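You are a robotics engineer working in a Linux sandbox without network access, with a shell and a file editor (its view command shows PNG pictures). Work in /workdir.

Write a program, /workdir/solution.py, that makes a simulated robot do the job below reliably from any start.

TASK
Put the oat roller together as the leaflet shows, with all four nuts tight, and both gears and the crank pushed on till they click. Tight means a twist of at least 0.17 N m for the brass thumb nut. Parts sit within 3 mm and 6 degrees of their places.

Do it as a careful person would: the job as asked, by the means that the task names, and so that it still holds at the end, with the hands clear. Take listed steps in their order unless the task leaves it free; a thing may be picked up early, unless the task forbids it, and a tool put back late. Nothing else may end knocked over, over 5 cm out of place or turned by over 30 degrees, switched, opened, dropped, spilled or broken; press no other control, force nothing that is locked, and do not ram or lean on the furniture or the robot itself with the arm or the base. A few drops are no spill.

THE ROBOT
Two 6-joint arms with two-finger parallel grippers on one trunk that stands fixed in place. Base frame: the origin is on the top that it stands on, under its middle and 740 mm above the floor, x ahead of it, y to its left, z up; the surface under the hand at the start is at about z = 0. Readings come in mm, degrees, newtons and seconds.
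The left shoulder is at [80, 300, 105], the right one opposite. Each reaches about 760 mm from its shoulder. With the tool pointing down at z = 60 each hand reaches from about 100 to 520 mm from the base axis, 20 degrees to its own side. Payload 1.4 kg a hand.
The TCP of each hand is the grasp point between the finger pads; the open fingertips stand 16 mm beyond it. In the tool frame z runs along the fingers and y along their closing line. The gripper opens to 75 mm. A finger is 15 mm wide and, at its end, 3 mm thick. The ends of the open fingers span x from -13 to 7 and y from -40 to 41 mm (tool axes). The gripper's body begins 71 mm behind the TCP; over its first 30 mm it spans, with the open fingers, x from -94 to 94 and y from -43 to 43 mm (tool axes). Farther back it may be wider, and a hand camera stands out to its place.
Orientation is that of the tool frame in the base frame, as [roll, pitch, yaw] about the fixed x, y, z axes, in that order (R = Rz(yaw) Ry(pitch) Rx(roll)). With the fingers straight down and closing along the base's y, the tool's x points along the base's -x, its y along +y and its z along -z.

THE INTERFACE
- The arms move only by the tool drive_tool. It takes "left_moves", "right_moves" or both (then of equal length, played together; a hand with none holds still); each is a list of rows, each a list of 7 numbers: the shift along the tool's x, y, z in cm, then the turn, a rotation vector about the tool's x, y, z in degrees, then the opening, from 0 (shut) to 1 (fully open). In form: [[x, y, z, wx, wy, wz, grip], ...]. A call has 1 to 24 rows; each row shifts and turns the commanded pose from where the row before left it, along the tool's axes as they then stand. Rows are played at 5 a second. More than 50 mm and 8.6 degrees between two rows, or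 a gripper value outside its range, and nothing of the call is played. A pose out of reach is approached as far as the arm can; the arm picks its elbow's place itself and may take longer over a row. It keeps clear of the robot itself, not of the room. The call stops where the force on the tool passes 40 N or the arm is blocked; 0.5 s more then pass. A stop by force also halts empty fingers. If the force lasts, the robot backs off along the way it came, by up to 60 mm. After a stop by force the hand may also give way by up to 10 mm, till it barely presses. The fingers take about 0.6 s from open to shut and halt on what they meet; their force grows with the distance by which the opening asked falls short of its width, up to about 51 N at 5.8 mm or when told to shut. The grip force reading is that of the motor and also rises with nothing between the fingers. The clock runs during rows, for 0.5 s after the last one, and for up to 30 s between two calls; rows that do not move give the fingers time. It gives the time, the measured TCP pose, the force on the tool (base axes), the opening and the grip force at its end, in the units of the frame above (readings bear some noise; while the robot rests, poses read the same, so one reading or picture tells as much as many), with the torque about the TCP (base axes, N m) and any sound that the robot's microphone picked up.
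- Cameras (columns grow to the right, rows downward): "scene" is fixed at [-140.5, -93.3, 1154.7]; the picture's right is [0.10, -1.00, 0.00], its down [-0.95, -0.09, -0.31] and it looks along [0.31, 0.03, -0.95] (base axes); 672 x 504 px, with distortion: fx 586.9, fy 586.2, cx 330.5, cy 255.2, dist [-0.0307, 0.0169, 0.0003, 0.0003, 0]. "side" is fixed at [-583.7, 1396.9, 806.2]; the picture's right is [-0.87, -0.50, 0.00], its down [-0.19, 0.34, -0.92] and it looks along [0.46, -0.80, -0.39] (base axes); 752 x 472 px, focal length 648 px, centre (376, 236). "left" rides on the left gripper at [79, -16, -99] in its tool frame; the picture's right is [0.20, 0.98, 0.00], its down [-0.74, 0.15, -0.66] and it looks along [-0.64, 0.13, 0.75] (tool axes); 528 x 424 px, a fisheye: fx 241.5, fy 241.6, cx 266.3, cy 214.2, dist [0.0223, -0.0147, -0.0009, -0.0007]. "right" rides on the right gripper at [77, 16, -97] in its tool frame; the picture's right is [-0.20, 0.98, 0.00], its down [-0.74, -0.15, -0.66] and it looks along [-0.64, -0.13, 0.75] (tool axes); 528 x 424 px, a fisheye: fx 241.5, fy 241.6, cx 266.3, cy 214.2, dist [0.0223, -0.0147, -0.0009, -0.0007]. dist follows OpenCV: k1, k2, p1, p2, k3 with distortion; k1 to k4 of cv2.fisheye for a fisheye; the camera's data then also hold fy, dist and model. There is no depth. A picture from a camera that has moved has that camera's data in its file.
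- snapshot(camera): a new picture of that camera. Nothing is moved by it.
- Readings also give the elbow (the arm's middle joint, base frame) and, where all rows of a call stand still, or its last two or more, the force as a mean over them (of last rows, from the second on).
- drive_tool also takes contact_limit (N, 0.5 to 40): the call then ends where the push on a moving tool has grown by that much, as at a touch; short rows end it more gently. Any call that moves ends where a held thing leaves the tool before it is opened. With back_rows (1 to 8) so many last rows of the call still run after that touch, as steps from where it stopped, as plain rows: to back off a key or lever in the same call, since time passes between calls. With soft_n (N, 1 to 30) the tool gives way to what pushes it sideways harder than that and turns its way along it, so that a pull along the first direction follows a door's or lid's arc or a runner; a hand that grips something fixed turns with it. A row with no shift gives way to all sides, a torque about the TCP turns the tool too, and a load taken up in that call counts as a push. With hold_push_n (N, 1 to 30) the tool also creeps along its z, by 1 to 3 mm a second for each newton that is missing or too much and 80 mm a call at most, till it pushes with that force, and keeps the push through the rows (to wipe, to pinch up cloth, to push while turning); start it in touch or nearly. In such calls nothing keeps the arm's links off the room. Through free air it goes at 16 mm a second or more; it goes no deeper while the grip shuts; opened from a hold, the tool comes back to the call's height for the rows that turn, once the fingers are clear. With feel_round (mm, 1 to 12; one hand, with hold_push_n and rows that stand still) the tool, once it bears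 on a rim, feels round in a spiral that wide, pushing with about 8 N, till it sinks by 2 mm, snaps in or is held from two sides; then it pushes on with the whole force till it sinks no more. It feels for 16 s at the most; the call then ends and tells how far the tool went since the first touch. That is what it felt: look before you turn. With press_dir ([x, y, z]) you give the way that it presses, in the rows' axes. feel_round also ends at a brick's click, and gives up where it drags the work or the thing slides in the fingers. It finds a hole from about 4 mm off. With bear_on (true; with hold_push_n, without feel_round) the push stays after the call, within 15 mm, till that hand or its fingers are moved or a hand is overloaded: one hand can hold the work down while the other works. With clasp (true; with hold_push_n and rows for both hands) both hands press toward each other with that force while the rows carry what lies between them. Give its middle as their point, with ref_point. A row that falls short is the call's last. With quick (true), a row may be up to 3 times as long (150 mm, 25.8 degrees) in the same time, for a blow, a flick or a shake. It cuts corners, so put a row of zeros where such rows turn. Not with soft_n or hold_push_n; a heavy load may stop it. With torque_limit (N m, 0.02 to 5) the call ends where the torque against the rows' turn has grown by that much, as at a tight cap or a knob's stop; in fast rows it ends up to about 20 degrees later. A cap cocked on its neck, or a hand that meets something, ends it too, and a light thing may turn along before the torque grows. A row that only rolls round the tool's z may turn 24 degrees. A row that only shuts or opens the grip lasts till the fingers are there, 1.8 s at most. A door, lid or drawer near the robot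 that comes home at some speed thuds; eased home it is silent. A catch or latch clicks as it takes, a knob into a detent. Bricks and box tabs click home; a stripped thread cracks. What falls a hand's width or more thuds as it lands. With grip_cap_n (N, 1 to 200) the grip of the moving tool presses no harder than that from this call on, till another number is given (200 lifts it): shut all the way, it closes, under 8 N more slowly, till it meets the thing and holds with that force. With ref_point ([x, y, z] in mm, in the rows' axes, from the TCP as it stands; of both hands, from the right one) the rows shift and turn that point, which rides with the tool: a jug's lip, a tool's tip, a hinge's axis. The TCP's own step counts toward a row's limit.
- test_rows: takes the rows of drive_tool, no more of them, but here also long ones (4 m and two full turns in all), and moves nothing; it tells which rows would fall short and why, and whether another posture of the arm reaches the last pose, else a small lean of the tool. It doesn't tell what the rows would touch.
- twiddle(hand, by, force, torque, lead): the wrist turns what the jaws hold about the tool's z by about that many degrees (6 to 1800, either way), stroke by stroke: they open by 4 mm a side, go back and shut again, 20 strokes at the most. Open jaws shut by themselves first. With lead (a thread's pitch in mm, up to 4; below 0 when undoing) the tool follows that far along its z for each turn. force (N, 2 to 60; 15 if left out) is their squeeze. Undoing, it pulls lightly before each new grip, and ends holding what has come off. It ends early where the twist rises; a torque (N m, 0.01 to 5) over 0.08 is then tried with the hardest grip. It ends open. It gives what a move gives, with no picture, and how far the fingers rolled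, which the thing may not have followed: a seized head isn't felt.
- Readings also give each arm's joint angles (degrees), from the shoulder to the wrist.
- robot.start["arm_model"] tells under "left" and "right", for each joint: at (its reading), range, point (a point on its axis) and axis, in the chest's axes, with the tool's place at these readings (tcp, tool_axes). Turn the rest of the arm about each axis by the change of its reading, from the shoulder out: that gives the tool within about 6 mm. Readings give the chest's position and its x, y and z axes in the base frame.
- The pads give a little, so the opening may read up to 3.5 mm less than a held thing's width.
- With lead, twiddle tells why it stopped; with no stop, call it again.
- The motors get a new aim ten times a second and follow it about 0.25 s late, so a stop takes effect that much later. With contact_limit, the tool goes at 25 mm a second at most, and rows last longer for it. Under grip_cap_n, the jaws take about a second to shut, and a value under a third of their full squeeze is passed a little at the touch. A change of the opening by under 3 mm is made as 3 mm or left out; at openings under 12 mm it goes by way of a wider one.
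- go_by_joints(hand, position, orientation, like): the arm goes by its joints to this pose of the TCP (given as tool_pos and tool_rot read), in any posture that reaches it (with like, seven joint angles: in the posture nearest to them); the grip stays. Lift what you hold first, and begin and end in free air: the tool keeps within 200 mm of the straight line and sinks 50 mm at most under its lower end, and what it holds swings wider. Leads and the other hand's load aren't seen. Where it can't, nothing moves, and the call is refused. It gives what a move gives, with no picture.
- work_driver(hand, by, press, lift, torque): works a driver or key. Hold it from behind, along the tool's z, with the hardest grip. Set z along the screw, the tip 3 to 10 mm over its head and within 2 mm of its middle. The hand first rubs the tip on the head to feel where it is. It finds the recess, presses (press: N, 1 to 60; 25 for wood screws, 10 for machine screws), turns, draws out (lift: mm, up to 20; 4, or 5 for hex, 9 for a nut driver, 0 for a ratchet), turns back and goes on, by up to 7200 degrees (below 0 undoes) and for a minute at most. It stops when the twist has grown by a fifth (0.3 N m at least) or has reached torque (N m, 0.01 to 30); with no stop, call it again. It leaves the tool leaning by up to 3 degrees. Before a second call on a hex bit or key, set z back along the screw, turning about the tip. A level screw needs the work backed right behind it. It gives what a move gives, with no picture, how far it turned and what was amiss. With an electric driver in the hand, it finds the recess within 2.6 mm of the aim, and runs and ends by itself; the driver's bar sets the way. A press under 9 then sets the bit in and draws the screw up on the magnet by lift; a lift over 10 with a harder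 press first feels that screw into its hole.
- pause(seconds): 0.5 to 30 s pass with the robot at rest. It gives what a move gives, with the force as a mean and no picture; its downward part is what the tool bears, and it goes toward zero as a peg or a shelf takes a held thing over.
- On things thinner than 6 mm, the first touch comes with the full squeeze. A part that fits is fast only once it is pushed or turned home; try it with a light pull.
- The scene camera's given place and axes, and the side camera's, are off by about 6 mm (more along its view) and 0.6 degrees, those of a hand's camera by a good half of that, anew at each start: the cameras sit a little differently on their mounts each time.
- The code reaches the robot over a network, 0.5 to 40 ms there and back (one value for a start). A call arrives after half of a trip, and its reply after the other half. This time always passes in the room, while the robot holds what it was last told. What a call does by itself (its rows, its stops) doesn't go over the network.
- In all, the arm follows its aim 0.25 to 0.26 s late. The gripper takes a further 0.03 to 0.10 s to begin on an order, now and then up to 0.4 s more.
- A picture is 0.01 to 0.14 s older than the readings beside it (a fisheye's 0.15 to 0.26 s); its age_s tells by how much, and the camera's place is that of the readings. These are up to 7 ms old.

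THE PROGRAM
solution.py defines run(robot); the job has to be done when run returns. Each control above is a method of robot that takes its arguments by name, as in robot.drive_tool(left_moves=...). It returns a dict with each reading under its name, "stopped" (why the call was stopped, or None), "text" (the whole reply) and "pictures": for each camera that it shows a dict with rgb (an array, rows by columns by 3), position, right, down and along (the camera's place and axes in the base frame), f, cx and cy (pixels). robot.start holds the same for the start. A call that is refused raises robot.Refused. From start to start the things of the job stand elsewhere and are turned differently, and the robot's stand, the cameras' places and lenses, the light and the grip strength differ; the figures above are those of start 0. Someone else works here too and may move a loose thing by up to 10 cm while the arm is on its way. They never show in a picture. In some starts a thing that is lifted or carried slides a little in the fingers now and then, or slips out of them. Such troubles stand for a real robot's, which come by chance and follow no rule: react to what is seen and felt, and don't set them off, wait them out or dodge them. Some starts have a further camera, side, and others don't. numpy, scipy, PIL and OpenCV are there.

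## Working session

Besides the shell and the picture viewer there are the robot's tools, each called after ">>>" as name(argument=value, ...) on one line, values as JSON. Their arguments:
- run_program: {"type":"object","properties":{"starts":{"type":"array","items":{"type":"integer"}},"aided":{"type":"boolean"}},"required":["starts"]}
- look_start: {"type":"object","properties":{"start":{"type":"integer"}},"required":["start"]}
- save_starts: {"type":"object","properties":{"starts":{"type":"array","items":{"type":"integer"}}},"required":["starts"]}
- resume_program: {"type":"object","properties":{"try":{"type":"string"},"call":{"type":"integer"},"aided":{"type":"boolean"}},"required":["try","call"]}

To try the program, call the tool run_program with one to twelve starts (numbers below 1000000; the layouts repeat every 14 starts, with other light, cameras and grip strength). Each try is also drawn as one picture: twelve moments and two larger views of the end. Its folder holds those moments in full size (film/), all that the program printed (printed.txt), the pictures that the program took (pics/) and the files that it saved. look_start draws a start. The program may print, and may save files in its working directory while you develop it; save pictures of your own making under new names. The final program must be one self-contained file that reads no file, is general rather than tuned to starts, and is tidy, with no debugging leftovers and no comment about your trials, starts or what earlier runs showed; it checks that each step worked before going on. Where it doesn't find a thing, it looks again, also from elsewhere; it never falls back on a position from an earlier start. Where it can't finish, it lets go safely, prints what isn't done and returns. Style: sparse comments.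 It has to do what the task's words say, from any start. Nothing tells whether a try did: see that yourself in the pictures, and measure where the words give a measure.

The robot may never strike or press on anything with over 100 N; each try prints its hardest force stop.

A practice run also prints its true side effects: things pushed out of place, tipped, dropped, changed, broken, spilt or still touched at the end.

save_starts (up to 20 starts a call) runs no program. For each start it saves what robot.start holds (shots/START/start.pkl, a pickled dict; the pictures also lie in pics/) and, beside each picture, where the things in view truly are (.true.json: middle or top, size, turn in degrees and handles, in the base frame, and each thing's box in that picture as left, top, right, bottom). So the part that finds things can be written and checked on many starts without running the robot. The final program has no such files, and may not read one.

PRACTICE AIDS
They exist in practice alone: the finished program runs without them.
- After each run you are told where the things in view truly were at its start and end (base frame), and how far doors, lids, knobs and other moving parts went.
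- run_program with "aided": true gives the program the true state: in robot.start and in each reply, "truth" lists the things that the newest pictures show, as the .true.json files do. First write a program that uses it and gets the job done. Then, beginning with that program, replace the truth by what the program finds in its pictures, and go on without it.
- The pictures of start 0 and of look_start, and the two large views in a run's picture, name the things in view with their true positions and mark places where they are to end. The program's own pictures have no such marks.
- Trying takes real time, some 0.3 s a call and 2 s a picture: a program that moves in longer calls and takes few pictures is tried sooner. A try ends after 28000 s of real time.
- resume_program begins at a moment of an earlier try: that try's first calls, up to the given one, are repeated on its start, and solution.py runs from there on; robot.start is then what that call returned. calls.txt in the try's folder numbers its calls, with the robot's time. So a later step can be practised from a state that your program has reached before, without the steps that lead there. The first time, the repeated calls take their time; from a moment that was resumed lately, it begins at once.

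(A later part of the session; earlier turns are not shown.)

```bash
cd /workdir; cat src/h_find.py src/i_a_scout.py
```

```text
# ---------------------------------------------------------------- finding things

# Brightness, red over green and green over blue (logarithms, against the table), and how busy the picture is there.
TONES = np.array([
    [(0.0, 0.0, 0.0, 0.14), (0.08, 0.025, 0.047, 0.11)], [(-1.06, -0.05, -0.1, 0.3), (0.39, 0.11, 0.18, 0.2)],
    [(-0.79, -0.15, 0.14, 0.38), (0.37, 0.14, 0.13, 0.1)], [(-0.73, 0.48, 0.28, 0.36), (0.28, 0.24, 0.27, 0.16)],
    [(-0.25, 0.12, 0.42, 0.44), (0.24, 0.08, 0.42, 0.06)], [(-0.01, -0.07, -0.1, 0.39), (0.2, 0.06, 0.11, 0.07)],
    [(-0.15, -0.05, -0.08, 0.41), (0.23, 0.08, 0.13, 0.07)], [(-0.28, 0.12, 0.23, 0.42), (0.27, 0.08, 0.21, 0.08)]], np.float32)
LEVELS = np.array([0, 12, 21, 38, 58, 79, 130, 200, 263])
CELL = 5
TWO_WAYS = ('base', 'frame', 'cradle', 'box')
EVERYWHERE = ((-300, -1050), (1100, 1050))


class Shot:
    """A picture kept for searching, with the robot masked out."""

    def __init__(self, world, eye, pic):
        self.world, self.eye, self.q, self.view = world, eye, eye.q, View(pic)
        lens, I = self.view.lens, inv(eye.camera)
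        rays = lens.rays(np.mgrid[1.5:lens.h:4, 1.5:lens.w:4][::-1].transpose(1, 2, 0))
        balls = [FIXED_BALLS, np.c_[FOOT_PLATES[::3], np.full(len(FOOT_PLATES[::3]), 10)]]
        balls += [np.column_stack(arm_balls(h, h.q, h is not eye)) + [0, 0, 0, 6 if h.settled else 18] for h in world.hands]
        balls = np.vstack(balls)
        C = apply(I, balls[:, :3])
        far = np.linalg.norm(C, axis=1)
        seen = far > balls[:, 3] + (70 if eye in world.hands else 0)
        self.robot = (rays @ C[seen].T > np.sqrt(far ** 2 - np.minimum(balls[:, 3], far) ** 2)[seen]).any(-1)
        self.view.free = self.full_size(~self.robot)
        if eye in world.hands:
            M = inv(eye.pose) @ eye.camera
            self.robot |= hand_shape(round(eye.opening)).hides(M[:3, 3], apply(M, 400 * rays.reshape(-1, 3)), 2).reshape(rays.shape[:2])
        self.robot |= rays[..., 2] < 0.47

    def full_size(self, mask):
        return cv2.resize(mask.astype(np.uint8), self.view.rgb.shape[1::-1], interpolation=cv2.INTER_NEAREST)

    def refresh(self):
        """Takes up the latest camera estimate, and masks the things that are known."""
        self.camera = self.eye.camera_at(self.q)
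        self.view.free = self.full_size(~self.robot)
        for thing in self.world.known:
            self.cover(thing)

    def cover(self, thing):
        for corners in thing.shape.corners:
            P = corners if len(corners) > 8 else (corners + np.linspace(0, 0.5, 5)[:, None, None, None] * (corners[:, None] - corners))
            P = apply(inv(self.camera) @ thing.pose, P.reshape(-1, 3))
            P = P[unit(P)[:, 2] > 0.2]
            if len(P):
                cv2.fillConvexPoly(self.view.free, cv2.convexHull(np.round(self.view.lens.project(P)).astype(np.int32)), 0)

    def sharpness(self, P):
        """How much the picture can tell about these points (0 to 1), and their pixels."""
        Pc = apply(inv(self.camera), P)
        uv = self.view.lens.project(Pc)
        fine = np.minimum(1.5 * self.view.lens.fx / np.linalg.norm(Pc, axis=-1), 1) ** 2
        return fine * self.view.inside(Pc, uv), uv

    @cached_property
    def paints(self):
        """How well each pixel agrees with each paint (0 to 1)."""
        corners = np.array([t.middle[:2] for t in self.world.known] + [(-60, 0), (200, 0), (60, 200), (60, -200)])
        table = np.c_[self.world.rng.dirichlet(np.full(len(corners), 0.2), 3000) @ corners, np.zeros(3000)]
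        weight, uv = self.sharpness(table)
        tone = np.log(self.view.soft + 6) @ np.array([[0.5, 1, 0], [0.5, -1, 1], [0, 0, -1]], np.float32)
        if np.count_nonzero(weight) < 30:
            return None
        plain = np.median(lookup(tone, uv[weight > 0]), 0)
        tone -= plain
        busy = cv2.GaussianBlur(np.linalg.norm(self.view.field(0), axis=2), (0, 0), 3)
        light, red, yellow = tone.transpose(2, 0, 1)
        bare = np.float32((busy < 0.25) & (light > -0.75) & (yellow > -0.08 - 0.3 * np.minimum(light, 0)) & (red < 0.1 - 0.12 * light))
        local = cv2.GaussianBlur(bare[..., None] * tone, (0, 0), 16) / (cv2.GaussianBlur(bare, (0, 0), 16)[..., None] + 0.03)
        tone = np.dstack([tone - local, busy])
        odds = np.dstack([np.prod(1 + ((tone - mean) / sd) ** 2 / 5, 2) ** -1.5 / np.sqrt(sd.prod()) for mean, sd in TONES])
        return np.uint8(255 * odds / odds.max(2, keepdims=True))


class Guise:
    """One way in which a kind of thing can lie, with sample points (x, y, level, paint) of how it looks from above."""

    def __init__(self, kind, rest=np.eye(4), stock=()):
        self.shape, self.stock = shape_of(kind, stock), stock
        rest = shift(*-apply(rest, self.shape.middle)[:2]) @ rest
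        self.rest = shift(z=max(-apply(rest, self.shape.hull)[:, 2].min(), 0)) @ rest
        P, paint = self.shape.skin
        top = np.random.default_rng(0).permutation(len(P))[:1500]
        top = top[~self.shape.hides(apply(inv(self.rest), (0, 0, 5000)), P[top], -0.4)]
        P, paint = apply(self.rest, P[top]), paint[top]
        level = np.abs(P[:, 2:] - LEVELS).argmin(1)
        near = np.flatnonzero(np.abs(P[:, 2] - LEVELS[level]) < 8)
        shares = np.sqrt(np.bincount(paint[near]))
        near = np.concatenate([near[paint[near] == k][:int(60 * share / shares.sum())] for k, share in enumerate(shares)])
        self.inner, self.level, self.paint = P[near, :2], level[near], paint[near]
        eye = apply(inv(self.rest), (0, 0, 5000))
        P = self.shape.edges(eye)
        P, D = (x[~self.shape.hides(eye, P)] for x in (apply(self.rest, P), self.shape.along @ self.rest[:3, :3].T))
        level = np.abs(P[:, 2:] - LEVELS).argmin(1)
        near = np.random.default_rng(0).permutation(np.flatnonzero((np.abs(P[:, 2] - LEVELS[level]) < 8) & (np.abs(D[:, 2]) < 0.1)))[:70]
        self.edge, self.edge_level, self.edge_way = P[near, :2], level[near], np.arctan2(D[near, 0], -D[near, 1])
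        flat = apply(self.rest, self.shape.hull)[:, :2]
        sides, ways = ConvexHull(flat).equations, unit(rz(np.arange(-30, 330, 30.0))[:, :2, 0] * np.ptp(flat, axis=0))
        reach = ((11 - sides[:, 2]) / np.maximum(ways @ sides[:, :2].T, 1e-6)).min(1)
        self.outer = (ways * reach[:, None]).reshape(4, 3, 2)
        self.outer_level = level[cKDTree(P[:, :2]).query(self.outer)[1]]
        self.radius = np.linalg.norm(flat, axis=1).max()
        upright = self.rest[2, 2] > 0.99
        span = 1 if kind in ROUND and upright else 180 if upright and kind in ('base', 'bar', 'hopper', 'lid') else 360
        self.yaws = np.linspace(0, span, int(span / np.clip(520 / self.radius, 5, 15)) or 1, endpoint=False)


@lru_cache(None)
def guises(kind):
    if kind == 'cradle':
        return [Guise(kind, stock=stock) for stock in (ROLLERS, ROLLERS[::-1])]
    return [Guise(kind, rx(a)) for a in (90, -90)] if kind == 'crank' else [Guise(kind)]


class Chart:
    """The paints seen at each place and height over a part of the table, pooled over some shots."""

    def __init__(self, world, shots, area):
        self.world = world
        for shot in shots:
            shot.refresh()
        self.shots = [shot for shot in shots if shot.paints is not None]
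        self.x, self.y = (np.arange(lo, hi, CELL, np.float32) for lo, hi in zip(*area))
        self.paints = np.zeros((len(LEVELS), len(PAINTS), len(self.x), len(self.y)), np.float32)
        self.edges = np.zeros((len(LEVELS), len(self.x), len(self.y)), np.complex64)
        for paints, edges, z in zip(self.paints, self.edges, LEVELS):
            P = np.dstack([*np.meshgrid(self.x, self.y, indexing='ij'), np.full(edges.shape, z, np.float32)])
            total = np.full(edges.shape, 0.04, np.float32)
            for shot in self.shots:
                weight, uv = map(np.float32, shot.sharpness(P))
                for k in (0, 4):
                    paints[k:k + 4] += cv2.remap(shot.paints[..., k:k + 4], uv, None, cv2.INTER_LINEAR).transpose(2, 0, 1) * weight
                field = cv2.remap(shot.view.field(1.8), uv, None, cv2.INTER_LINEAR).view(np.complex64)[..., 0]
                across = np.sqrt(field).conj()
                across = sum((across * d).real * k for d, k in zip(np.gradient(uv.view(np.complex64)[..., 0]), (1, 1j)))
                edges += across ** 2 / (np.abs(across) ** 2 + 1e-9) * np.abs(field) * weight
                total += weight
            paints /= 255 * total
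            edges /= total

    def mean(self, maps, points, yaw):
        """For each place, the mean of the maps at the points of a thing that lies there."""
        total = np.zeros((len(self.x), len(self.y)), np.float32)
        for image, (i, j) in zip(maps, np.round(points @ rz(yaw)[:2, :2].T / CELL).astype(int)):
            h, w = max(len(self.x) - abs(i), 0), max(len(self.y) - abs(j), 0)
            total[max(-i, 0):, max(-j, 0):][:h, :w] += image[max(i, 0):, max(j, 0):][:h, :w]
        return total / len(points)

    def colour_fit(self, guise):
        """For each yaw and place, how well the thing's paints show there, with bare table on all four sides."""
        P = self.paints
        around = np.maximum(P[:, 0], 0.7 * P[:, -1]) * (1 - 0.7 * P[:, np.bincount(guise.paint).argmax()])
        around += 0.5 * np.maximum(1 - 2 * P.max(1), 0) + 0.05
        around = np.maximum(around, around[0])
        inner = [P[level, paint] for level, paint in zip(guise.level, guise.paint)]
        sides = [([around[level] for level in levels], points) for levels, points in zip(guise.outer_level, guise.outer)]
        return np.array([self.mean(inner, guise.inner, yaw) * np.prod([self.mean(*side, yaw) for side in sides], 0) ** 0.25
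                         for yaw in guise.yaws])

    @lru_cache(64)
    def edges_across(self, level, sector):
        return np.ascontiguousarray((self.edges[level] * np.complex64(np.exp(-2j * np.pi * sector / 12))).real)

    def outline_fit(self, guise):
        """For each yaw and place, how well the thing's level edges show there."""
        sectors = np.round((guise.edge_way + np.radians(guise.yaws)[:, None]) * 12 / np.pi).astype(int) % 12
        return np.array([self.mean(map(self.edges_across, guise.edge_level, row), guise.edge, yaw) for row, yaw in zip(sectors, guise.yaws)])

    def candidates(self, guise, count, hints):
        """Likely poses, the hinted ones among them, each with its colour score."""
        x, y = self.x[:, None], self.y
        colours = self.colour_fit(guise)
        scores = colours * (self.outline_fit(guise) + 0.1)
        if guise.shape is shape_of('leaflet', ()):
            facing = np.radians(guise.yaws)[:, None, None]
            scores *= x * np.cos(facing) + y * np.sin(facing) > 250
        else:
            scores *= (np.hypot(x - 60, np.abs(y) - 300) < 880) & (x > -250)
        best, found = scores.max(0), []
        for T in hints:
            flat = T @ inv(guise.rest)
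            i, j = np.abs(self.x - flat[0, 3]).argmin(), np.abs(self.y - flat[1, 3]).argmin()
            if flat[2, 2] > 0.99:
                found.append((colours[:, max(i - 1, 0):i + 2, max(j - 1, 0):j + 2].max(), T))
        for thing in self.world.known:
            for x, y, z, r in np.c_[apply(thing.pose, thing.shape.balls[:, :3]), thing.shape.balls[:, 3]]:
                cv2.circle(best, (int((y - self.y[0]) / CELL), int((x - self.x[0]) / CELL)), int(r / CELL), 0, -1)
        for _ in range(count):
            i, j = np.unravel_index(best.argmax(), best.shape)
            if best[i, j] < 0.05:
                break
            cv2.circle(best, (int(j), int(i)), int(guise.radius / CELL) + 1, 0, -1)
            n = int(guise.radius / CELL / 3)
            i, j = max(i - n, 0), max(j - n, 0)
            near = scores[:, i:i + 2 * n + 1, j:j + 2 * n + 1]
            by_yaw = near.max((1, 2))
            peaks = (by_yaw >= np.roll(by_yaw, 1)) & (by_yaw >= np.roll(by_yaw, -1)) & (by_yaw > 0.75 * by_yaw.max())
            for k in sorted(np.flatnonzero(peaks), key=lambda k: -by_yaw[k])[:4]:
                a, b = np.unravel_index(near[k].argmax(), near[k].shape)
                found.append((colours[k, i + a, j + b], shift(self.x[i + a], self.y[j + b]) @ rz(guise.yaws[k]) @ guise.rest))
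        return found

    def tracks(self, shape, T, count):
        """A shape's edges in the shots that show it best, each with a weight."""
        worth = np.array([shot.sharpness(apply(T, shape.point[::8]))[0].mean() for shot in self.shots])
        found = [(Track(self.shots[k].view, shape, inv(self.shots[k].camera) @ T, []), worth[k]) for k in np.argsort(-worth)[:count]]
        return [(track, weight) for track, weight in found if len(track.shown) > 15]

    def edge_fit(self, guise, T):
        """Slides and turns a pose onto the edges seen: (score, pose)."""
        score, free = 0.0, np.eye(6)[:, 2:5] * [0.1 * (len(guise.yaws) > 1), *[2.5 + guise.radius / 16] * 2]
        for scale in (1, 0.4):
            flat, tracks = pose(T[:3, :3].T, guise.shape.middle), self.tracks(guise.shape, T, 4)
            if not tracks:
                return 0.0, T
            parts = [(track.view, *track.slide(90, self.world.rng), weight) for track, weight in tracks]
            score, g = search([(view, uv, angle * weight, J @ adjoint(flat) @ free * scale) for view, uv, angle, J, weight in parts],
                              self.world.rng, 400, 2)
            T = nudge(T @ flat, free * scale @ g) @ inv(flat)
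            if score < 0.15:
                break
        return score, T

    def match(self, shape, T, only=None):
        """The share of a shape's edges (or of `only` some) that the shots show just where they belong."""
        slack = adjoint(shift(*shape.middle)) @ np.diag(spread(0.3, 1.2) ** 2) @ adjoint(shift(*shape.middle)).T
        hits, total = 0.0, 0.03
        for track, weight in self.tracks(shape, T, 6):
            track.measure(track.Z, 3)
            change = np.zeros(6)
            for blur in (1.3, 0.9, 0.7, 0.6):
                H, b = track.normal_equations(change, blur)
                change = np.linalg.solve(H + inv(slack), b)
            share = track.share * (1 if only is None else only[track.shown])
            weight *= min(share.sum() / 12, 1)
            hits, total = hits + weight * np.minimum(track.hit * 1.6, 1) @ share / (share.sum() + 1e-6), total + weight
        return hits / total

    def crowded(self, guise, T):
        P = apply(T, guise.shape.skin[0][::5])
        near = [t for t in self.world.known if np.linalg.norm(t.middle - P.mean(0)) < t.shape.radius + guise.shape.radius]
        return any(np.mean(t.shape.depth(apply(inv(t.pose), P)).min(1) < 0.5) > 0.12 for t in near)

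    def take(self, thing, guise, T):
        self.world.put_on_table(thing, T, 2, 2)
        for kind, at in zip(guise.stock, CRADLE_SEATS):
            self.world.put(self.world.of(kind)[0], T @ shift(0, *at), None, spread((0.01, 0.3, 1.5), (3, 2, 0.3)))
        for shot, member in product(self.shots, [thing, *self.world.of(*guise.stock)]):
            shot.cover(member)

    def lead(self, first, second):
        """By how much one (guise, pose) shows better than another, judged by the edges that they do not share."""
        points = [apply(T, guise.shape.edges(apply(inv(T), T[:3, 3] + (0, 0, 900)))) for guise, T in (first, second)]
        a, b = (self.match(guise.shape, T, cKDTree(others).query(own)[0] > 2.5)
                for (guise, T), own, others in zip((first, second), points, points[::-1]))
        return a - b

    def best_twin(self, kind, guise, T):
        """Of a pose and its look-alikes, the one that shows best, and its lead over the next."""
        about = T @ inv(guise.rest) @ shift(-7 * (kind == 'frame'))
        turned = about @ rz(180) @ inv(about) @ T
        twins = [(guise, T), (guise, turned)]
        if kind != 'base':
            twins[1] = guise, self.edge_fit(guise, turned)[1]
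        leads = self.lead(*twins)
        guise, T = twins[int(leads < 0)]
        if guise.stock:
            guise = max(guises(kind), key=lambda g: self.stock_fit(g, T))
        return guise, T, abs(leads)

    def stock_fit(self, guise, T):
        """How much brighter the fluted roller's place is than the black one's."""
        light = {kind: np.zeros(2) for kind in ROLLERS}
        for shot, (kind, at) in product(self.shots, zip(guise.stock, CRADLE_SEATS)):
            weight, uv = shot.sharpness(apply(T @ shift(0, *at), [(x, 0, 8) for x in range(-20, 21, 4)]))
            light[kind] += weight @ np.log(lookup(shot.view.soft, uv).mean(1) + 6), weight.sum() + 1e-6
        return np.divide(*light['fluted roller']) - np.divide(*light['black roller'])

    def ranked(self, kind, count, hints):
        found = []
        for guise in guises(kind):
            for colour, T in self.candidates(guise, count, hints):
                edges, T = self.edge_fit(guise, T)
                match = self.match(guise.shape, T) if edges > 0.12 else 0
                if match > 0.5:
                    found.append((0.4 * colour + edges + 0.6 * match, guise, T))
                self.tried(kind, colour, edges, match, T)  #D
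        return sorted(found, key=lambda f: -f[0])

    def find(self, things, least):
        """Places those of the lost things that show clearly, large ones first."""
        for kind in COUNT:
            wanted = [t for t in things if t.kind == kind and t.lost and not (kind in ROLLERS and self.world.of('cradle')[0].lost)]
            hints = [t.pose for t in wanted if t.pose[:2, 3].any()]
            for score, guise, T in self.ranked(kind, len(wanted) + 4 + 4 * (kind == 'brass gear'), hints) if wanted else []:
                if wanted and score > least and not self.crowded(guise, T):
                    thing = wanted.pop()
                    if kind in TWO_WAYS:
                        guise, T, thing.sure = self.best_twin(kind, guise, T)
                    self.take(thing, guise, T)


# ---------------------------------------------------------------- keeping track of things

PARKED = (-20, 70, 80, 90, 0)
LOOKOUTS = (((-15, 75, 82, 60, 110), (5, 60, -50)), ((15, 45, 82, 60, 110), (35, -20)), ((-15, 75, 82, 120, -110), (110, 50, -10)))


def flat_axes(thing):
    return pose(thing.pose[:3, :3].T, thing.shape.middle)


class Scout:
    def __init__(self, robot):
        self.robot, self.world = robot, World()
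        self.arms = [Arm(robot, self.world, side) for side in ('left', 'right')]
        self.scene = FixedEye(self.world, robot.start['pictures']['scene'])
        self.base, self.table, self.tried, self.reserved = self.world.of('base')[0], None, None, []

    def loose(self, *kinds):
        """The parts that still lie about, of some kinds or of all."""
        return [t for t in self.world.of(*(kinds or SEATS)) if t.parent is None and not t.lost]

    def park(self, arm, avoid=None):
        """Puts an arm up out of the way, and clear of the spheres `avoid`."""
        parked, room = np.abs(arm.target[1:] - PARKED).max() < 2, Room(arm)

        def space(yaw):
            C, r = arm_balls(arm, np.r_[yaw, PARKED])
            if room.ball_gaps(np.r_[yaw, PARKED][None]).min() < 15:
                return -np.inf
            return 0 if avoid is None else min((cdist(C, avoid[0]) - r[:, None] - avoid[1])[5:].min(), 70)

        yaw = max([arm.target[0]] * int(parked) + [-15, -40, 10, -65, 35, -90], key=space)
        if not parked or yaw != arm.target[0]:
            arm.travel(np.r_[yaw, PARKED])

    def go(self, arm, q, grip=None):
        for other in self.arms:
            if other is not arm:
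                self.park(other, arm_balls(arm, q))
        arm.travel(q, grip)

    def shoot(self, eye):
        if eye is self.scene:
            shot = Shot(self.world, eye, self.robot.snapshot(camera='scene')['pictures']['scene'])
            self.world.observe(eye, shot.view)
            scene_log(self, shot)  #D
        else:
            shot = Shot(self.world, eye, eye.picture())
            eye.look(shot.view)
        return shot

    def find(self, things, shots, area, least=0.66):
        for thing in things:
            thing.lost = True
        Chart(self.world, [shot for shot in shots if shot.eye.settled], area).find(things, least)
        log('find', *['%s %s' % (t.kind, '--' if t.lost else '%s %d %.2f' % (np.round(t.pose[:2, 3]), yaw_of(t.pose), t.sure)) for t in things])  #D
        return not any(thing.lost for thing in things)

    def survey(self):
        shots = [] if self.scene.settled else [Shot(self.world, self.scene, self.robot.start['pictures']['scene'])]
        for arm in self.arms:
            arm.follow([np.r_[arm.q[0], PARKED[:4], arm.q[5]], np.r_[-45, PARKED]], 42)
        shots.append(self.shoot(self.scene))
        self.scene.settled = True
        self.find(self.world.things, shots, EVERYWHERE, 0.88)
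        for thing in self.world.known:
            self.world.tie(thing, self.scene)
        self.search(self.world.things, shots)
        corners = [apply(t.pose, t.shape.hull) for t in self.world.things] + [FOOT_PLATES, [(-48, 0, 0)]]
        self.table = ConvexHull(np.vstack(corners)[:, :2]).equations
        for thing in self.world.of(*TWO_WAYS):
            if thing.sure < 0.2:
                self.refind(thing, shots)

    def search(self, things, shots):
        """Looks over the whole table, from more and more places, until these things are found."""
        for posture, yaws in LOOKOUTS:
            for arm, yaw in product(self.arms, yaws):
                q = np.r_[yaw, posture]
                if Room(arm, alone=True).ball_gaps(q[None]).min() > 15:
                    self.go(arm, q, 75)
                    shots.append(self.shoot(arm))
            if self.find(things, shots, EVERYWHERE):
                return
        raise Trouble('not found: ' + ', '.join(thing.kind for thing in things if thing.lost))

    def vantage(self, spot, distance, shun=None):
        """Brings a hand's camera to where it sees a spot well, from another side than `shun`; returns the arm."""
        views = (rz(np.arange(0, 360, 30.0))[:, None] @ ry(np.arange(12, 70, 14.0)) @ rx(180)).reshape(-1, 4, 4)
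        views = (views[:, None] @ rz(np.arange(0, 360, 45.0))).reshape(-1, 4, 4)
        cost = 4 * (1 + views[:, 2, 2]) + (0 if shun is None else 4 * np.maximum(views[:, :3, 2] @ unit(spot - shun) - 0.6, 0))
        found = []
        for arm in self.arms:
            G = shift(*spot) @ views @ shift(z=-distance) @ rx(-15) @ inv(arm.mount)
            Q = arm.joints_for(G, False)[0]
            total, i = Room(arm, alone=True).best(G[:, None], cost + np.abs(Q - arm.q).sum(1) / 300 + 9 * (G[:, 2, 3] < 105), 110, 200)
            if i is not None:
                found.append((total, arm, Q[i]))
        if not found:
            raise Trouble('a place cannot be looked at')
        _, arm, q = min(found, key=lambda f: f[0])
        self.go(arm, q, 75)
        return arm

    def refind(self, thing, shots=()):
        """Looks for a thing round its last place, and then everywhere."""
        spot, shun, shots = thing.middle, None, list(shots)
        things = [thing, *self.world.of(*ROLLERS)] if thing.kind == 'cradle' else [thing]
        area = spot[:2] - 240, spot[:2] + 240
        if not shots:
            shots.append(self.shoot(self.scene))
            self.find(things, shots, area, 0.8)
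        for _ in range(2):
            arm = self.vantage(spot if thing.lost else thing.middle, 300 if thing.lost else 230, shun)
            shun, thing.lost = arm.camera[:3, 3], True
            shots.append(self.shoot(arm))
            if self.find(things, shots, area) and thing.sure > 0.15:
                return
        if thing.lost:
            self.search(things, shots)

    def review(self):
        """Finds anew what is lost, or no longer shows where it was."""
        view, gone = self.shoot(self.scene).view, [t for t in self.world.things if t.lost]
        for thing in self.loose() + [self.base]:
            if thing.match is not None:
                gone += [thing] * (thing.match < min(0.3, thing.shown - 0.2))
                thing.shown = thing.match
        for thing in gone:
            log('GONE', thing.kind, thing.lost, thing.match, np.round(thing.middle))  #D
            if any(t.parent is thing for t in self.world.things):
                self.world.widen(self.scene, view, thing, [spread((0, 0, k / 3), (k, k, 0)) for k in (6, 15, 40)], flat_axes(thing))
            else:
                self.refind(thing)

    def sight(self, arm, thing):
        arm.look()
        free = thing.kind not in ROUND
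        self.world.widen(arm, arm.view, thing, [spread((0, 0, free * k / 1.5), (k, k, 0)) for k in (4, 11)], flat_axes(thing))
        if (thing.match or 0) < 0.38:
            thing.lost = not any(t.parent is thing for t in self.world.things)
            raise Trouble('the %s is not where it was' % thing.kind)
```

```bash
cd /workdir; cat src/i_job.py
```

```text
# ---------------------------------------------------------------- carrying things

TIP = np.array([0.0, 0.0, 15.5])


class Place:
    """Where a thing is to go: it comes in against `out` and first meets its seat `entry` before the goal.

    It is let go `short` of the goal, leaning by `lean`; `play` is how far from the goal it may come to rest."""

    def __init__(self, goal, entry=0.0, play=None, out=UP, lean=(0, 0, 0), short=0.0, turns=None, push=0.0):
        self.goal, self.entry, self.play, self.out = goal, entry, play, np.array(out, float)
        self.lean, self.short, self.turns, self.push = np.array(lean, float), short, turns, push

    def on(self, T):
        return Place(T @ self.goal, self.entry, self.play, T[:3, :3] @ self.out, T[:3, :3] @ self.lean, self.short, self.turns, self.push)

    def left(self, T):
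        return (T[:3, 3] - self.goal[:3, 3]) @ self.out

    def at(self, distance, goal=None):
        return moved(self.goal if goal is None else goal, self.out * distance)

    def goals(self, kind):
        return self.goal @ (symmetries(kind) if self.turns is None else self.turns)

    def paths(self, G):
        free = self.at(self.short, G)
        return np.stack([free, self.at(self.entry / 2, G), free @ shift(z=-18), free @ shift(z=-36), self.at(self.entry + 16, G)], -3)


def shaft_seat(y, x, end, rest, **more):
    return Place(shift(x, y, SHAFT_Z) @ rest, end - x, spread(0.6, (0.5, 0.5, 0.5)), (1, 0, 0), **more)


SEATS = {
    'frame': [Place(shift(STUD_X, 0, PLATE), STUD_TOP - PLATE, spread((0.1, 0.1, 0.8), (0.8, 0.6, 0.1)), lean=(2, 0, 0)).on(rz(a))
              for a in (0, 180)],
    'box': [Place(shift(0, 0.3, PLATE), FRAME_TOP - PLATE, spread((0.1, 0.1, 1), (1, 1, 0.1)), lean=(0, 2, 0), short=5.5)],
    'fluted roller': [Place(shift(0, -ROLLER_Y, SHAFT_Z), 21, spread((0.1, 0.2, 0.5), (0.7, 0.5, 0.2)))],
    'black roller': [Place(shift(0, ROLLER_Y, SHAFT_Z), 21, spread((0.1, 0.2, 0.5), (0.7, 0.5, 0.2)))],
    'bar': [Place(shift(a * STUD_X, 0, FRAME_TOP), STUD_TOP - FRAME_TOP, spread((0.2, 0.2, 0.7), (0.5, 0.5, 0.1)),
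                  lean=(0.7 * a, 0, 0), short=5.5) for a in (-1, 1)],
    'nut': [Place(shift(*at, BAR_TOP), STUD_TOP - BAR_TOP, spread(0.3, (0.2, 0.2, 0.2)), short=6) for at in STUDS],
    'white gear': [shaft_seat(ROLLER_Y, 48, 60, ry(90), push=16)],
    'brass gear': [shaft_seat(-ROLLER_Y, 48, 74, ry(90), push=16)],
    'crank': [shaft_seat(-ROLLER_Y, 61, 74, np.eye(4), turns=rx(np.arange(-105, 106, 15.0)))],
    'hopper': [Place(shift(0, 0, BAR_TOP), 11, spread((0.2, 0.2, 1), (0.8, 0.8, 0.2)))],
    'lid': [Place(shift(0, 0, BAR_TOP + 70), 6, spread((0.2, 0.2, 1.5), (1.2, 1.2, 0.2)))]}


def pick_paths(G):
    return np.stack([G, G @ shift(z=-18), G @ shift(z=-42), moved(G, 22 * UP)], -3)


def slant(paths):
    """A cost for a tilted closing line; infinite where the hand would dip into the table."""
    low = apply(paths[:, 0], hand_shape(20, 1.0).hull)[..., 2].min(-1)
    return np.where(low > -4, 0.6 * paths[:, 0, 2, 1] ** 2, np.inf)


def wrench(room, poses, force):
    """A cost for what a push with the fingertips asks of the soft wrist."""
    arm = room.arm
    torque = np.abs(arm.chain.effort(arm.joints_for(poses, False)[0], TIP, force)[..., 3:]).max(-1)
    return np.where(torque < 3 + room.slack / 5, torque ** 2 / 2, np.inf)


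def touches(spot, out, toward, azimuths, leans, opening=0):
    """Tool poses whose foremost fingertip corner touches a spot on a face that looks along `out`."""
    side = unit(np.cross(toward, out))
    frame = pose(np.array([np.cross(side, -out), side, -out]).T, spot)
    G = frame @ rz(np.array(azimuths, float))[:, None, None] @ ry(np.array(leans, float))[:, None] @ rz(np.arange(0, 360, 15.0))
    G, tips = G.reshape(-1, 4, 4), hand_shape(opening).hull
    tips = apply(G, tips[tips[:, 2] > 15]) - spot
    weight = np.exp(-(tips @ out))[..., None]
    contact = (tips * weight).sum(1) / weight.sum(1)
    return moved(G, -contact + (contact @ out - (tips @ out).min(1))[:, None] * out)


class Choices:
    """What each grip would cost one arm at one end of a carry; the exact cost is worked out on demand."""

    def __init__(self, room, grips, paths, spares, costs=0.0):
        self.room, self.grips, self.paths, self.spares, self.known = room, grips, paths, spares, {}
        self.costs = costs + slant(paths.reshape(-1, *paths.shape[2:])).reshape(paths.shape[:2])
        self.bound = (self.costs + strain(room.arm, paths, room.slack).max(-1)).min(1)

    def exact(self, i):
        """Cost, index of the path, and the room to leave beside each finger."""
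        if i not in self.known:
            for k, spare in enumerate(self.spares):
                cost, j = self.room.best(self.paths[i], self.costs[i], self.grips[i].opening(spare))
                self.known[i] = cost + k, j, spare
                if j is not None:
                    break
        return self.known[i]

    def some(self, count):
        """The cheaper of the ways that work."""
        order = [i for i in np.argsort(self.bound + [g.cost for g in self.grips]) if self.bound[i] < np.inf]
        return list(islice((Way(self, i) for i in order if self.exact(i)[0] < np.inf), count))


class Way:
    """How one arm uses one grip at one end of a carry."""

    def __init__(self, choices, i):
        self.arm, self.grip = choices.room.arm, choices.grips[i]
        cost, self.index, self.spare = choices.exact(i)
        self.cost, self.path, self.swept = cost + self.grip.cost, choices.paths[i][self.index], np.zeros((0, 4))

    @property
    def zone(self):
        """Spheres round the room that it needs."""
        arm, hand = self.arm, hand_shape(round(self.grip.opening(self.spare)), self.arm.chain.sign).balls
        C, r = arm_balls(arm, arm.joints_for(self.path[0], False)[0], False)
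        return np.vstack([np.c_[C, r], self.swept, *[placed(T, hand) for T in self.path]])


def placed(T, balls):
    return np.c_[apply(T, balls[:, :3]), balls[:, 3]]


def by_cost(ways):
    return sorted(ways, key=lambda way: way.cost)


def pick_choices(room, kind, T, grips):
    tools = np.array([g.tool for g in grips])[:, None]
    return Choices(room, grips, pick_paths(T @ symmetries(kind) @ tools), (6, 3))


def place_choices(room, kind, place, grips):
    goals = place.goals(kind)
    G = goals @ np.array([g.tool for g in grips])[:, None]
    costs = wrench(room, G, -place.push * place.out) if place.push else 0.0
    return Choices(room, grips, place.paths(G), (3.5, 2), costs + 2 * (place.turns is not None) * (1 - goals[:, 2, 2]))


def cheapest(first, second):
    """The way to pick whose grip serves both ends of a carry best, in a list that is empty if there is none."""
    own = np.array([g.cost for g in first.grips])
    bound, found = own + first.bound + second.bound, []
    for i in np.argsort(bound):
        least = found[0].cost if found else np.inf
        if bound[i] >= least - 0.3:
            break
        cost = own[i] + second.exact(i)[0]
        if cost + first.bound[i] < least and cost + first.exact(i)[0] < least:
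            found = [Way(first, i)]
            found[0].cost += second.exact(i)[0]
    return found


class Hands(Scout):
    """Picking up and putting down."""

    def grasp(self, thing, way):
        arm, grip, turn = way.arm, way.grip, symmetries(thing.kind)[way.index]
        tool, centre, self.tried = turn @ grip.tool, apply(turn, grip.centre), grip
        log('PICK', thing.kind, arm.side, np.round(thing.pose[:3, 3]), 'tool z', np.round((thing.pose @ tool)[:3, 2], 2), 'x', np.round((thing.pose @ tool)[:3, 0], 2), 'centre', grip.centre, 'cost', round(grip.cost, 2), round(way.cost, 2), way.spare)  #D
        self.go(arm, arm.joints_for(thing.pose @ tool @ shift(z=-42))[0], grip.opening(way.spare))
        self.world.loosen(thing, spread((0, 0, thing.kind not in ROUND), (1, 1, 0)), flat_axes(thing))
        self.sight(arm, thing)
        arm.line(thing.pose @ tool @ shift(z=-18))
        self.sight(arm, thing)
        arm.line(thing.pose @ tool, 8)
        arm.settle(thing.pose @ tool, apply(inv(tool), centre), within=0.6)
        arm.hold = Grip(tool, centre, grip.width, grip.cost)

    def pick(self, thing, way):
        self.grasp(thing, way)
        arm, grip, tool, centre = way.arm, way.grip, way.arm.hold.tool, way.arm.hold.centre
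        if thing.pose[2, 3] < 30:
            thing.stood = thing.pose
        self.world.hand_over(thing, arm)
        arm.fingers(0)
        log('closed', arm.opening, 'for', grip.width, 'rel', np.round(twist_of(inv(tool) @ inv(thing.rel)) * [57.3, 57.3, 57.3, 1, 1, 1], 1))  #D
        if not max(grip.width - 4.5, 0.8) < arm.opening < grip.width + 2.5:
            self.let_go(arm, max(grip.opening(way.spare), arm.opening + 6), None)
            thing.lost = True
            raise Trouble('the grip on the %s failed' % thing.kind)
        axes = pose(tool[:3, :3], centre)
        self.world.loosen(thing, spread((1.5, 0.5, 1.5), (0.4, 1.5, 0.4)), axes)
        self.world.pin(thing, inv(tool), spread((0.5, 20, 0.5), (20, 0.2, 20)), axes)
        arm.load = WEIGHT.get(thing.kind, 0.3)
        arm.line(moved(arm.pose, 22 * UP), 8, rest=2)
        self.check_hold(arm, 1.0)

    def check_hold(self, arm, slip):
        """Sees how the held thing lies in the fingers now; True if it has slid."""
        thing, sd = arm.held, spread((0.4, 1.5, 0.8), (1, 0.1, 1))
        before, axes = thing.rel, pose(inv(thing.rel)[:3, :3], arm.hold.centre)
        self.world.loosen(thing, slip * sd, axes)
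        arm.look()
        self.world.widen(arm, arm.view, thing, (4 * sd, 8 * sd), axes)
        log('in hand', np.round(twist_of(inv(arm.hold.tool) @ inv(thing.rel)) * [57.3, 57.3, 57.3, 1, 1, 1], 1), thing.match, 'F', arm.force, arm.torque)  #D
        return max(gap(before @ axes, thing.rel @ axes)) > 3.5

    def let_go(self, arm, opening, parent):
        thing = arm.held
        self.world.hand_over(thing, parent)
        arm.load, arm.push, arm.target = 0.0, None, arm.q
        arm.play([arm.chain.forward(arm.q)] * 3, [arm.grip, opening, opening])
        self.world.loosen(thing, spread(0.7, 0.7))
        arm.retreat()

    def carry(self, arm, place):
        """Brings the held thing to just before its place; returns the goal chosen and the room beside the fingers."""
        thing, arm.place = arm.held, place
        for _ in range(3):
            grip = Grip(inv(thing.rel), arm.hold.centre, arm.hold.width, 0)
            cost, j, spare = place_choices(Room(arm, alone=True, slack=2.5), thing.kind, place, [grip]).exact(0)
            if j is None:
                raise Trouble('the %s cannot be put in place as it is held' % thing.kind)
            turn = inv(place.goal) @ place.goals(thing.kind)[j]
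            log('CARRY', thing.kind, round(cost, 1), 'tool z', np.round((place.goal @ turn @ grip.tool)[:3, 2], 2))  #D
            self.go(arm, arm.joints_for(place.at(place.entry + 16) @ turn @ grip.tool)[0])
            if not self.check_hold(arm, 1.5):
                break
        return turn, spare

    def set_down(self, arm, T):
        thing, place = arm.held, Place(T, 8 * (arm.held.kind in ROLLERS))
        turn, spare = self.carry(arm, place)
        arm.line(place.at(5) @ turn @ inv(thing.rel))
        arm.line(place.at(-1.5) @ turn @ inv(thing.rel), 3, trust=0)
        self.let_go(arm, arm.hold.opening(spare), None)
        self.world.put_on_table(thing, T if thing.kind in ROLLERS else T @ turn, 2, 3)
        self.sight(arm, thing)

    def insert(self, arm, locate):
        """Feeds the held thing a little way into the place that `locate` gives from what is known."""
        thing = arm.held
        turn, spare = self.carry(arm, locate())
        for offset in ((0, 0), (0, 0), (1, 0), (-1, 0), (0, 1), (0, -1), (1.5, 1.2), (-1.5, -1.2), (1.5, -1.2), (-1.5, 1.2)):
            for _ in range(2):
                place = locate()
                T = place.at(place.entry + 3) @ turn @ inv(thing.rel)
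                arm.line(T, 6)
                self.check_hold(arm, 0.3)
                place = locate()
                if gap(T @ thing.rel, place.at(place.entry + 3) @ turn)[0] < 1.5:
                    break
            T = moved(place.at(place.entry + 2.5), place.goal[:3, :2] @ offset if thing.kind != 'crank' else place.goal[:3, 1:3] @ offset)
            T = T @ turn @ inv(thing.rel)
            arm.line(T)
            arm.settle(T, thing.rel[:3, 3], place.out)
            before, depth = arm.force, min(5.0, place.entry - place.short - 1.5 * bool(place.short))
            arm.line(moved(T, -place.out * (2.5 + depth)), 1.5, trust=0, rest=2)
            left = place.left(thing.pose)
            log('bite', offset, 'left', round(left, 1), 'of', place.entry, 'F', arm.force - before, arm.torque, 'off', self.off(thing, place, turn))  #D
            if left < place.entry - depth + 1.9 and (arm.force - before) @ place.out < 5:
                return turn, spare
            arm.line(T, 3, trust=0)
        raise Trouble('the %s does not go in' % thing.kind)

    def slide(self, arm, place, turn, end, lean=0.0):
        """Slides the held thing on until it is `end` from its goal, freeing it where it catches; True if it got there."""
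        thing, left = arm.held, None
        side = unit(np.cross(place.out, (0.1, 1, 0.1)))
        for k in range(7):
            wander = lean + 1.2 * min(k, 1) * rotvec(2.4 * k * place.out) @ side
            tool = moved(place.goal, wander) @ turn @ inv(thing.rel)
            if k:
                arm.line(place.at(min(left + 2.5, place.entry - 2), tool), 3, trust=0)
            arm.line(place.at(end - 1.5, tool), 5, trust=0, contact_limit=6 + k)
            if k % 3 == 2:
                self.check_hold(arm, 0.7)
            left = place.left(thing.pose)
            log('slide', k, 'F', arm.force, arm.torque, 'off', self.off(thing, place, turn), arm.stopped)  #D
            if left < end + 1.6:
                return True
        return False

    def off(self, thing, place, turn):  #D
        return np.round(twist_of(inv(place.goal @ turn) @ thing.pose) * [57.3, 57.3, 57.3, 1, 1, 1], 1)  #D

    def press(self, thing, place, spots, forces, opening=0):
        """Presses a thing on toward its place with the fingertips, at one of some spots (in its frame), till it clicks."""
        found = []
        for arm, spot in product(self.arms, spots):
            G = touches(apply(thing.pose, spot), place.out, (0.1, 0.3, 1), range(0, 360, 30), (0, 12, 24, 36, 48), opening)
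            room, paths = Room(arm, alone=True), np.stack([moved(G, d * place.out) for d in (3, 14, 30)], 1)
            cost, i = room.best(paths, wrench(room, G, -min(forces[-1], 18) * place.out) + 3 * (1 + G[:, :3, 2] @ place.out), opening, 200)
            if i is not None:
                found.append((cost, arm, inv(thing.pose) @ G[i]))
        if not found:
            raise Trouble('the %s cannot be pressed home' % thing.kind)
        _, arm, tool = min(found, key=lambda f: f[0])
        log('PRESS', thing.kind, arm.side, _, np.round((thing.pose @ tool)[:3, 2], 2), place.left(thing.pose))  #D
        self.go(arm, arm.joints_for(place.at(30, thing.pose @ tool))[0], opening)
        arm.look()
        arm.line(place.at(3, thing.pose @ tool))
        T = place.at(-place.left(thing.pose), thing.pose @ tool)
        self.push(arm, T, TIP, place.out, forces)
        arm.line(place.at(30, T))
        return arm

    def push(self, arm, T, point, out, forces):
        arm.clicked = False
        for force in forces:
            went = arm.line(T, 3, trust=0, push=(point, -force * out), rest=3)
            log('push', force, 'F', round(arm.force @ out, 1), arm.force, arm.torque, 'off', apply(arm.pose, point) - apply(T, point), round(gap(arm.pose, T)[1], 1), arm.clicked)  #D
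            if arm.clicked or not went:
                break
        arm.line(T, 3, trust=0)
```

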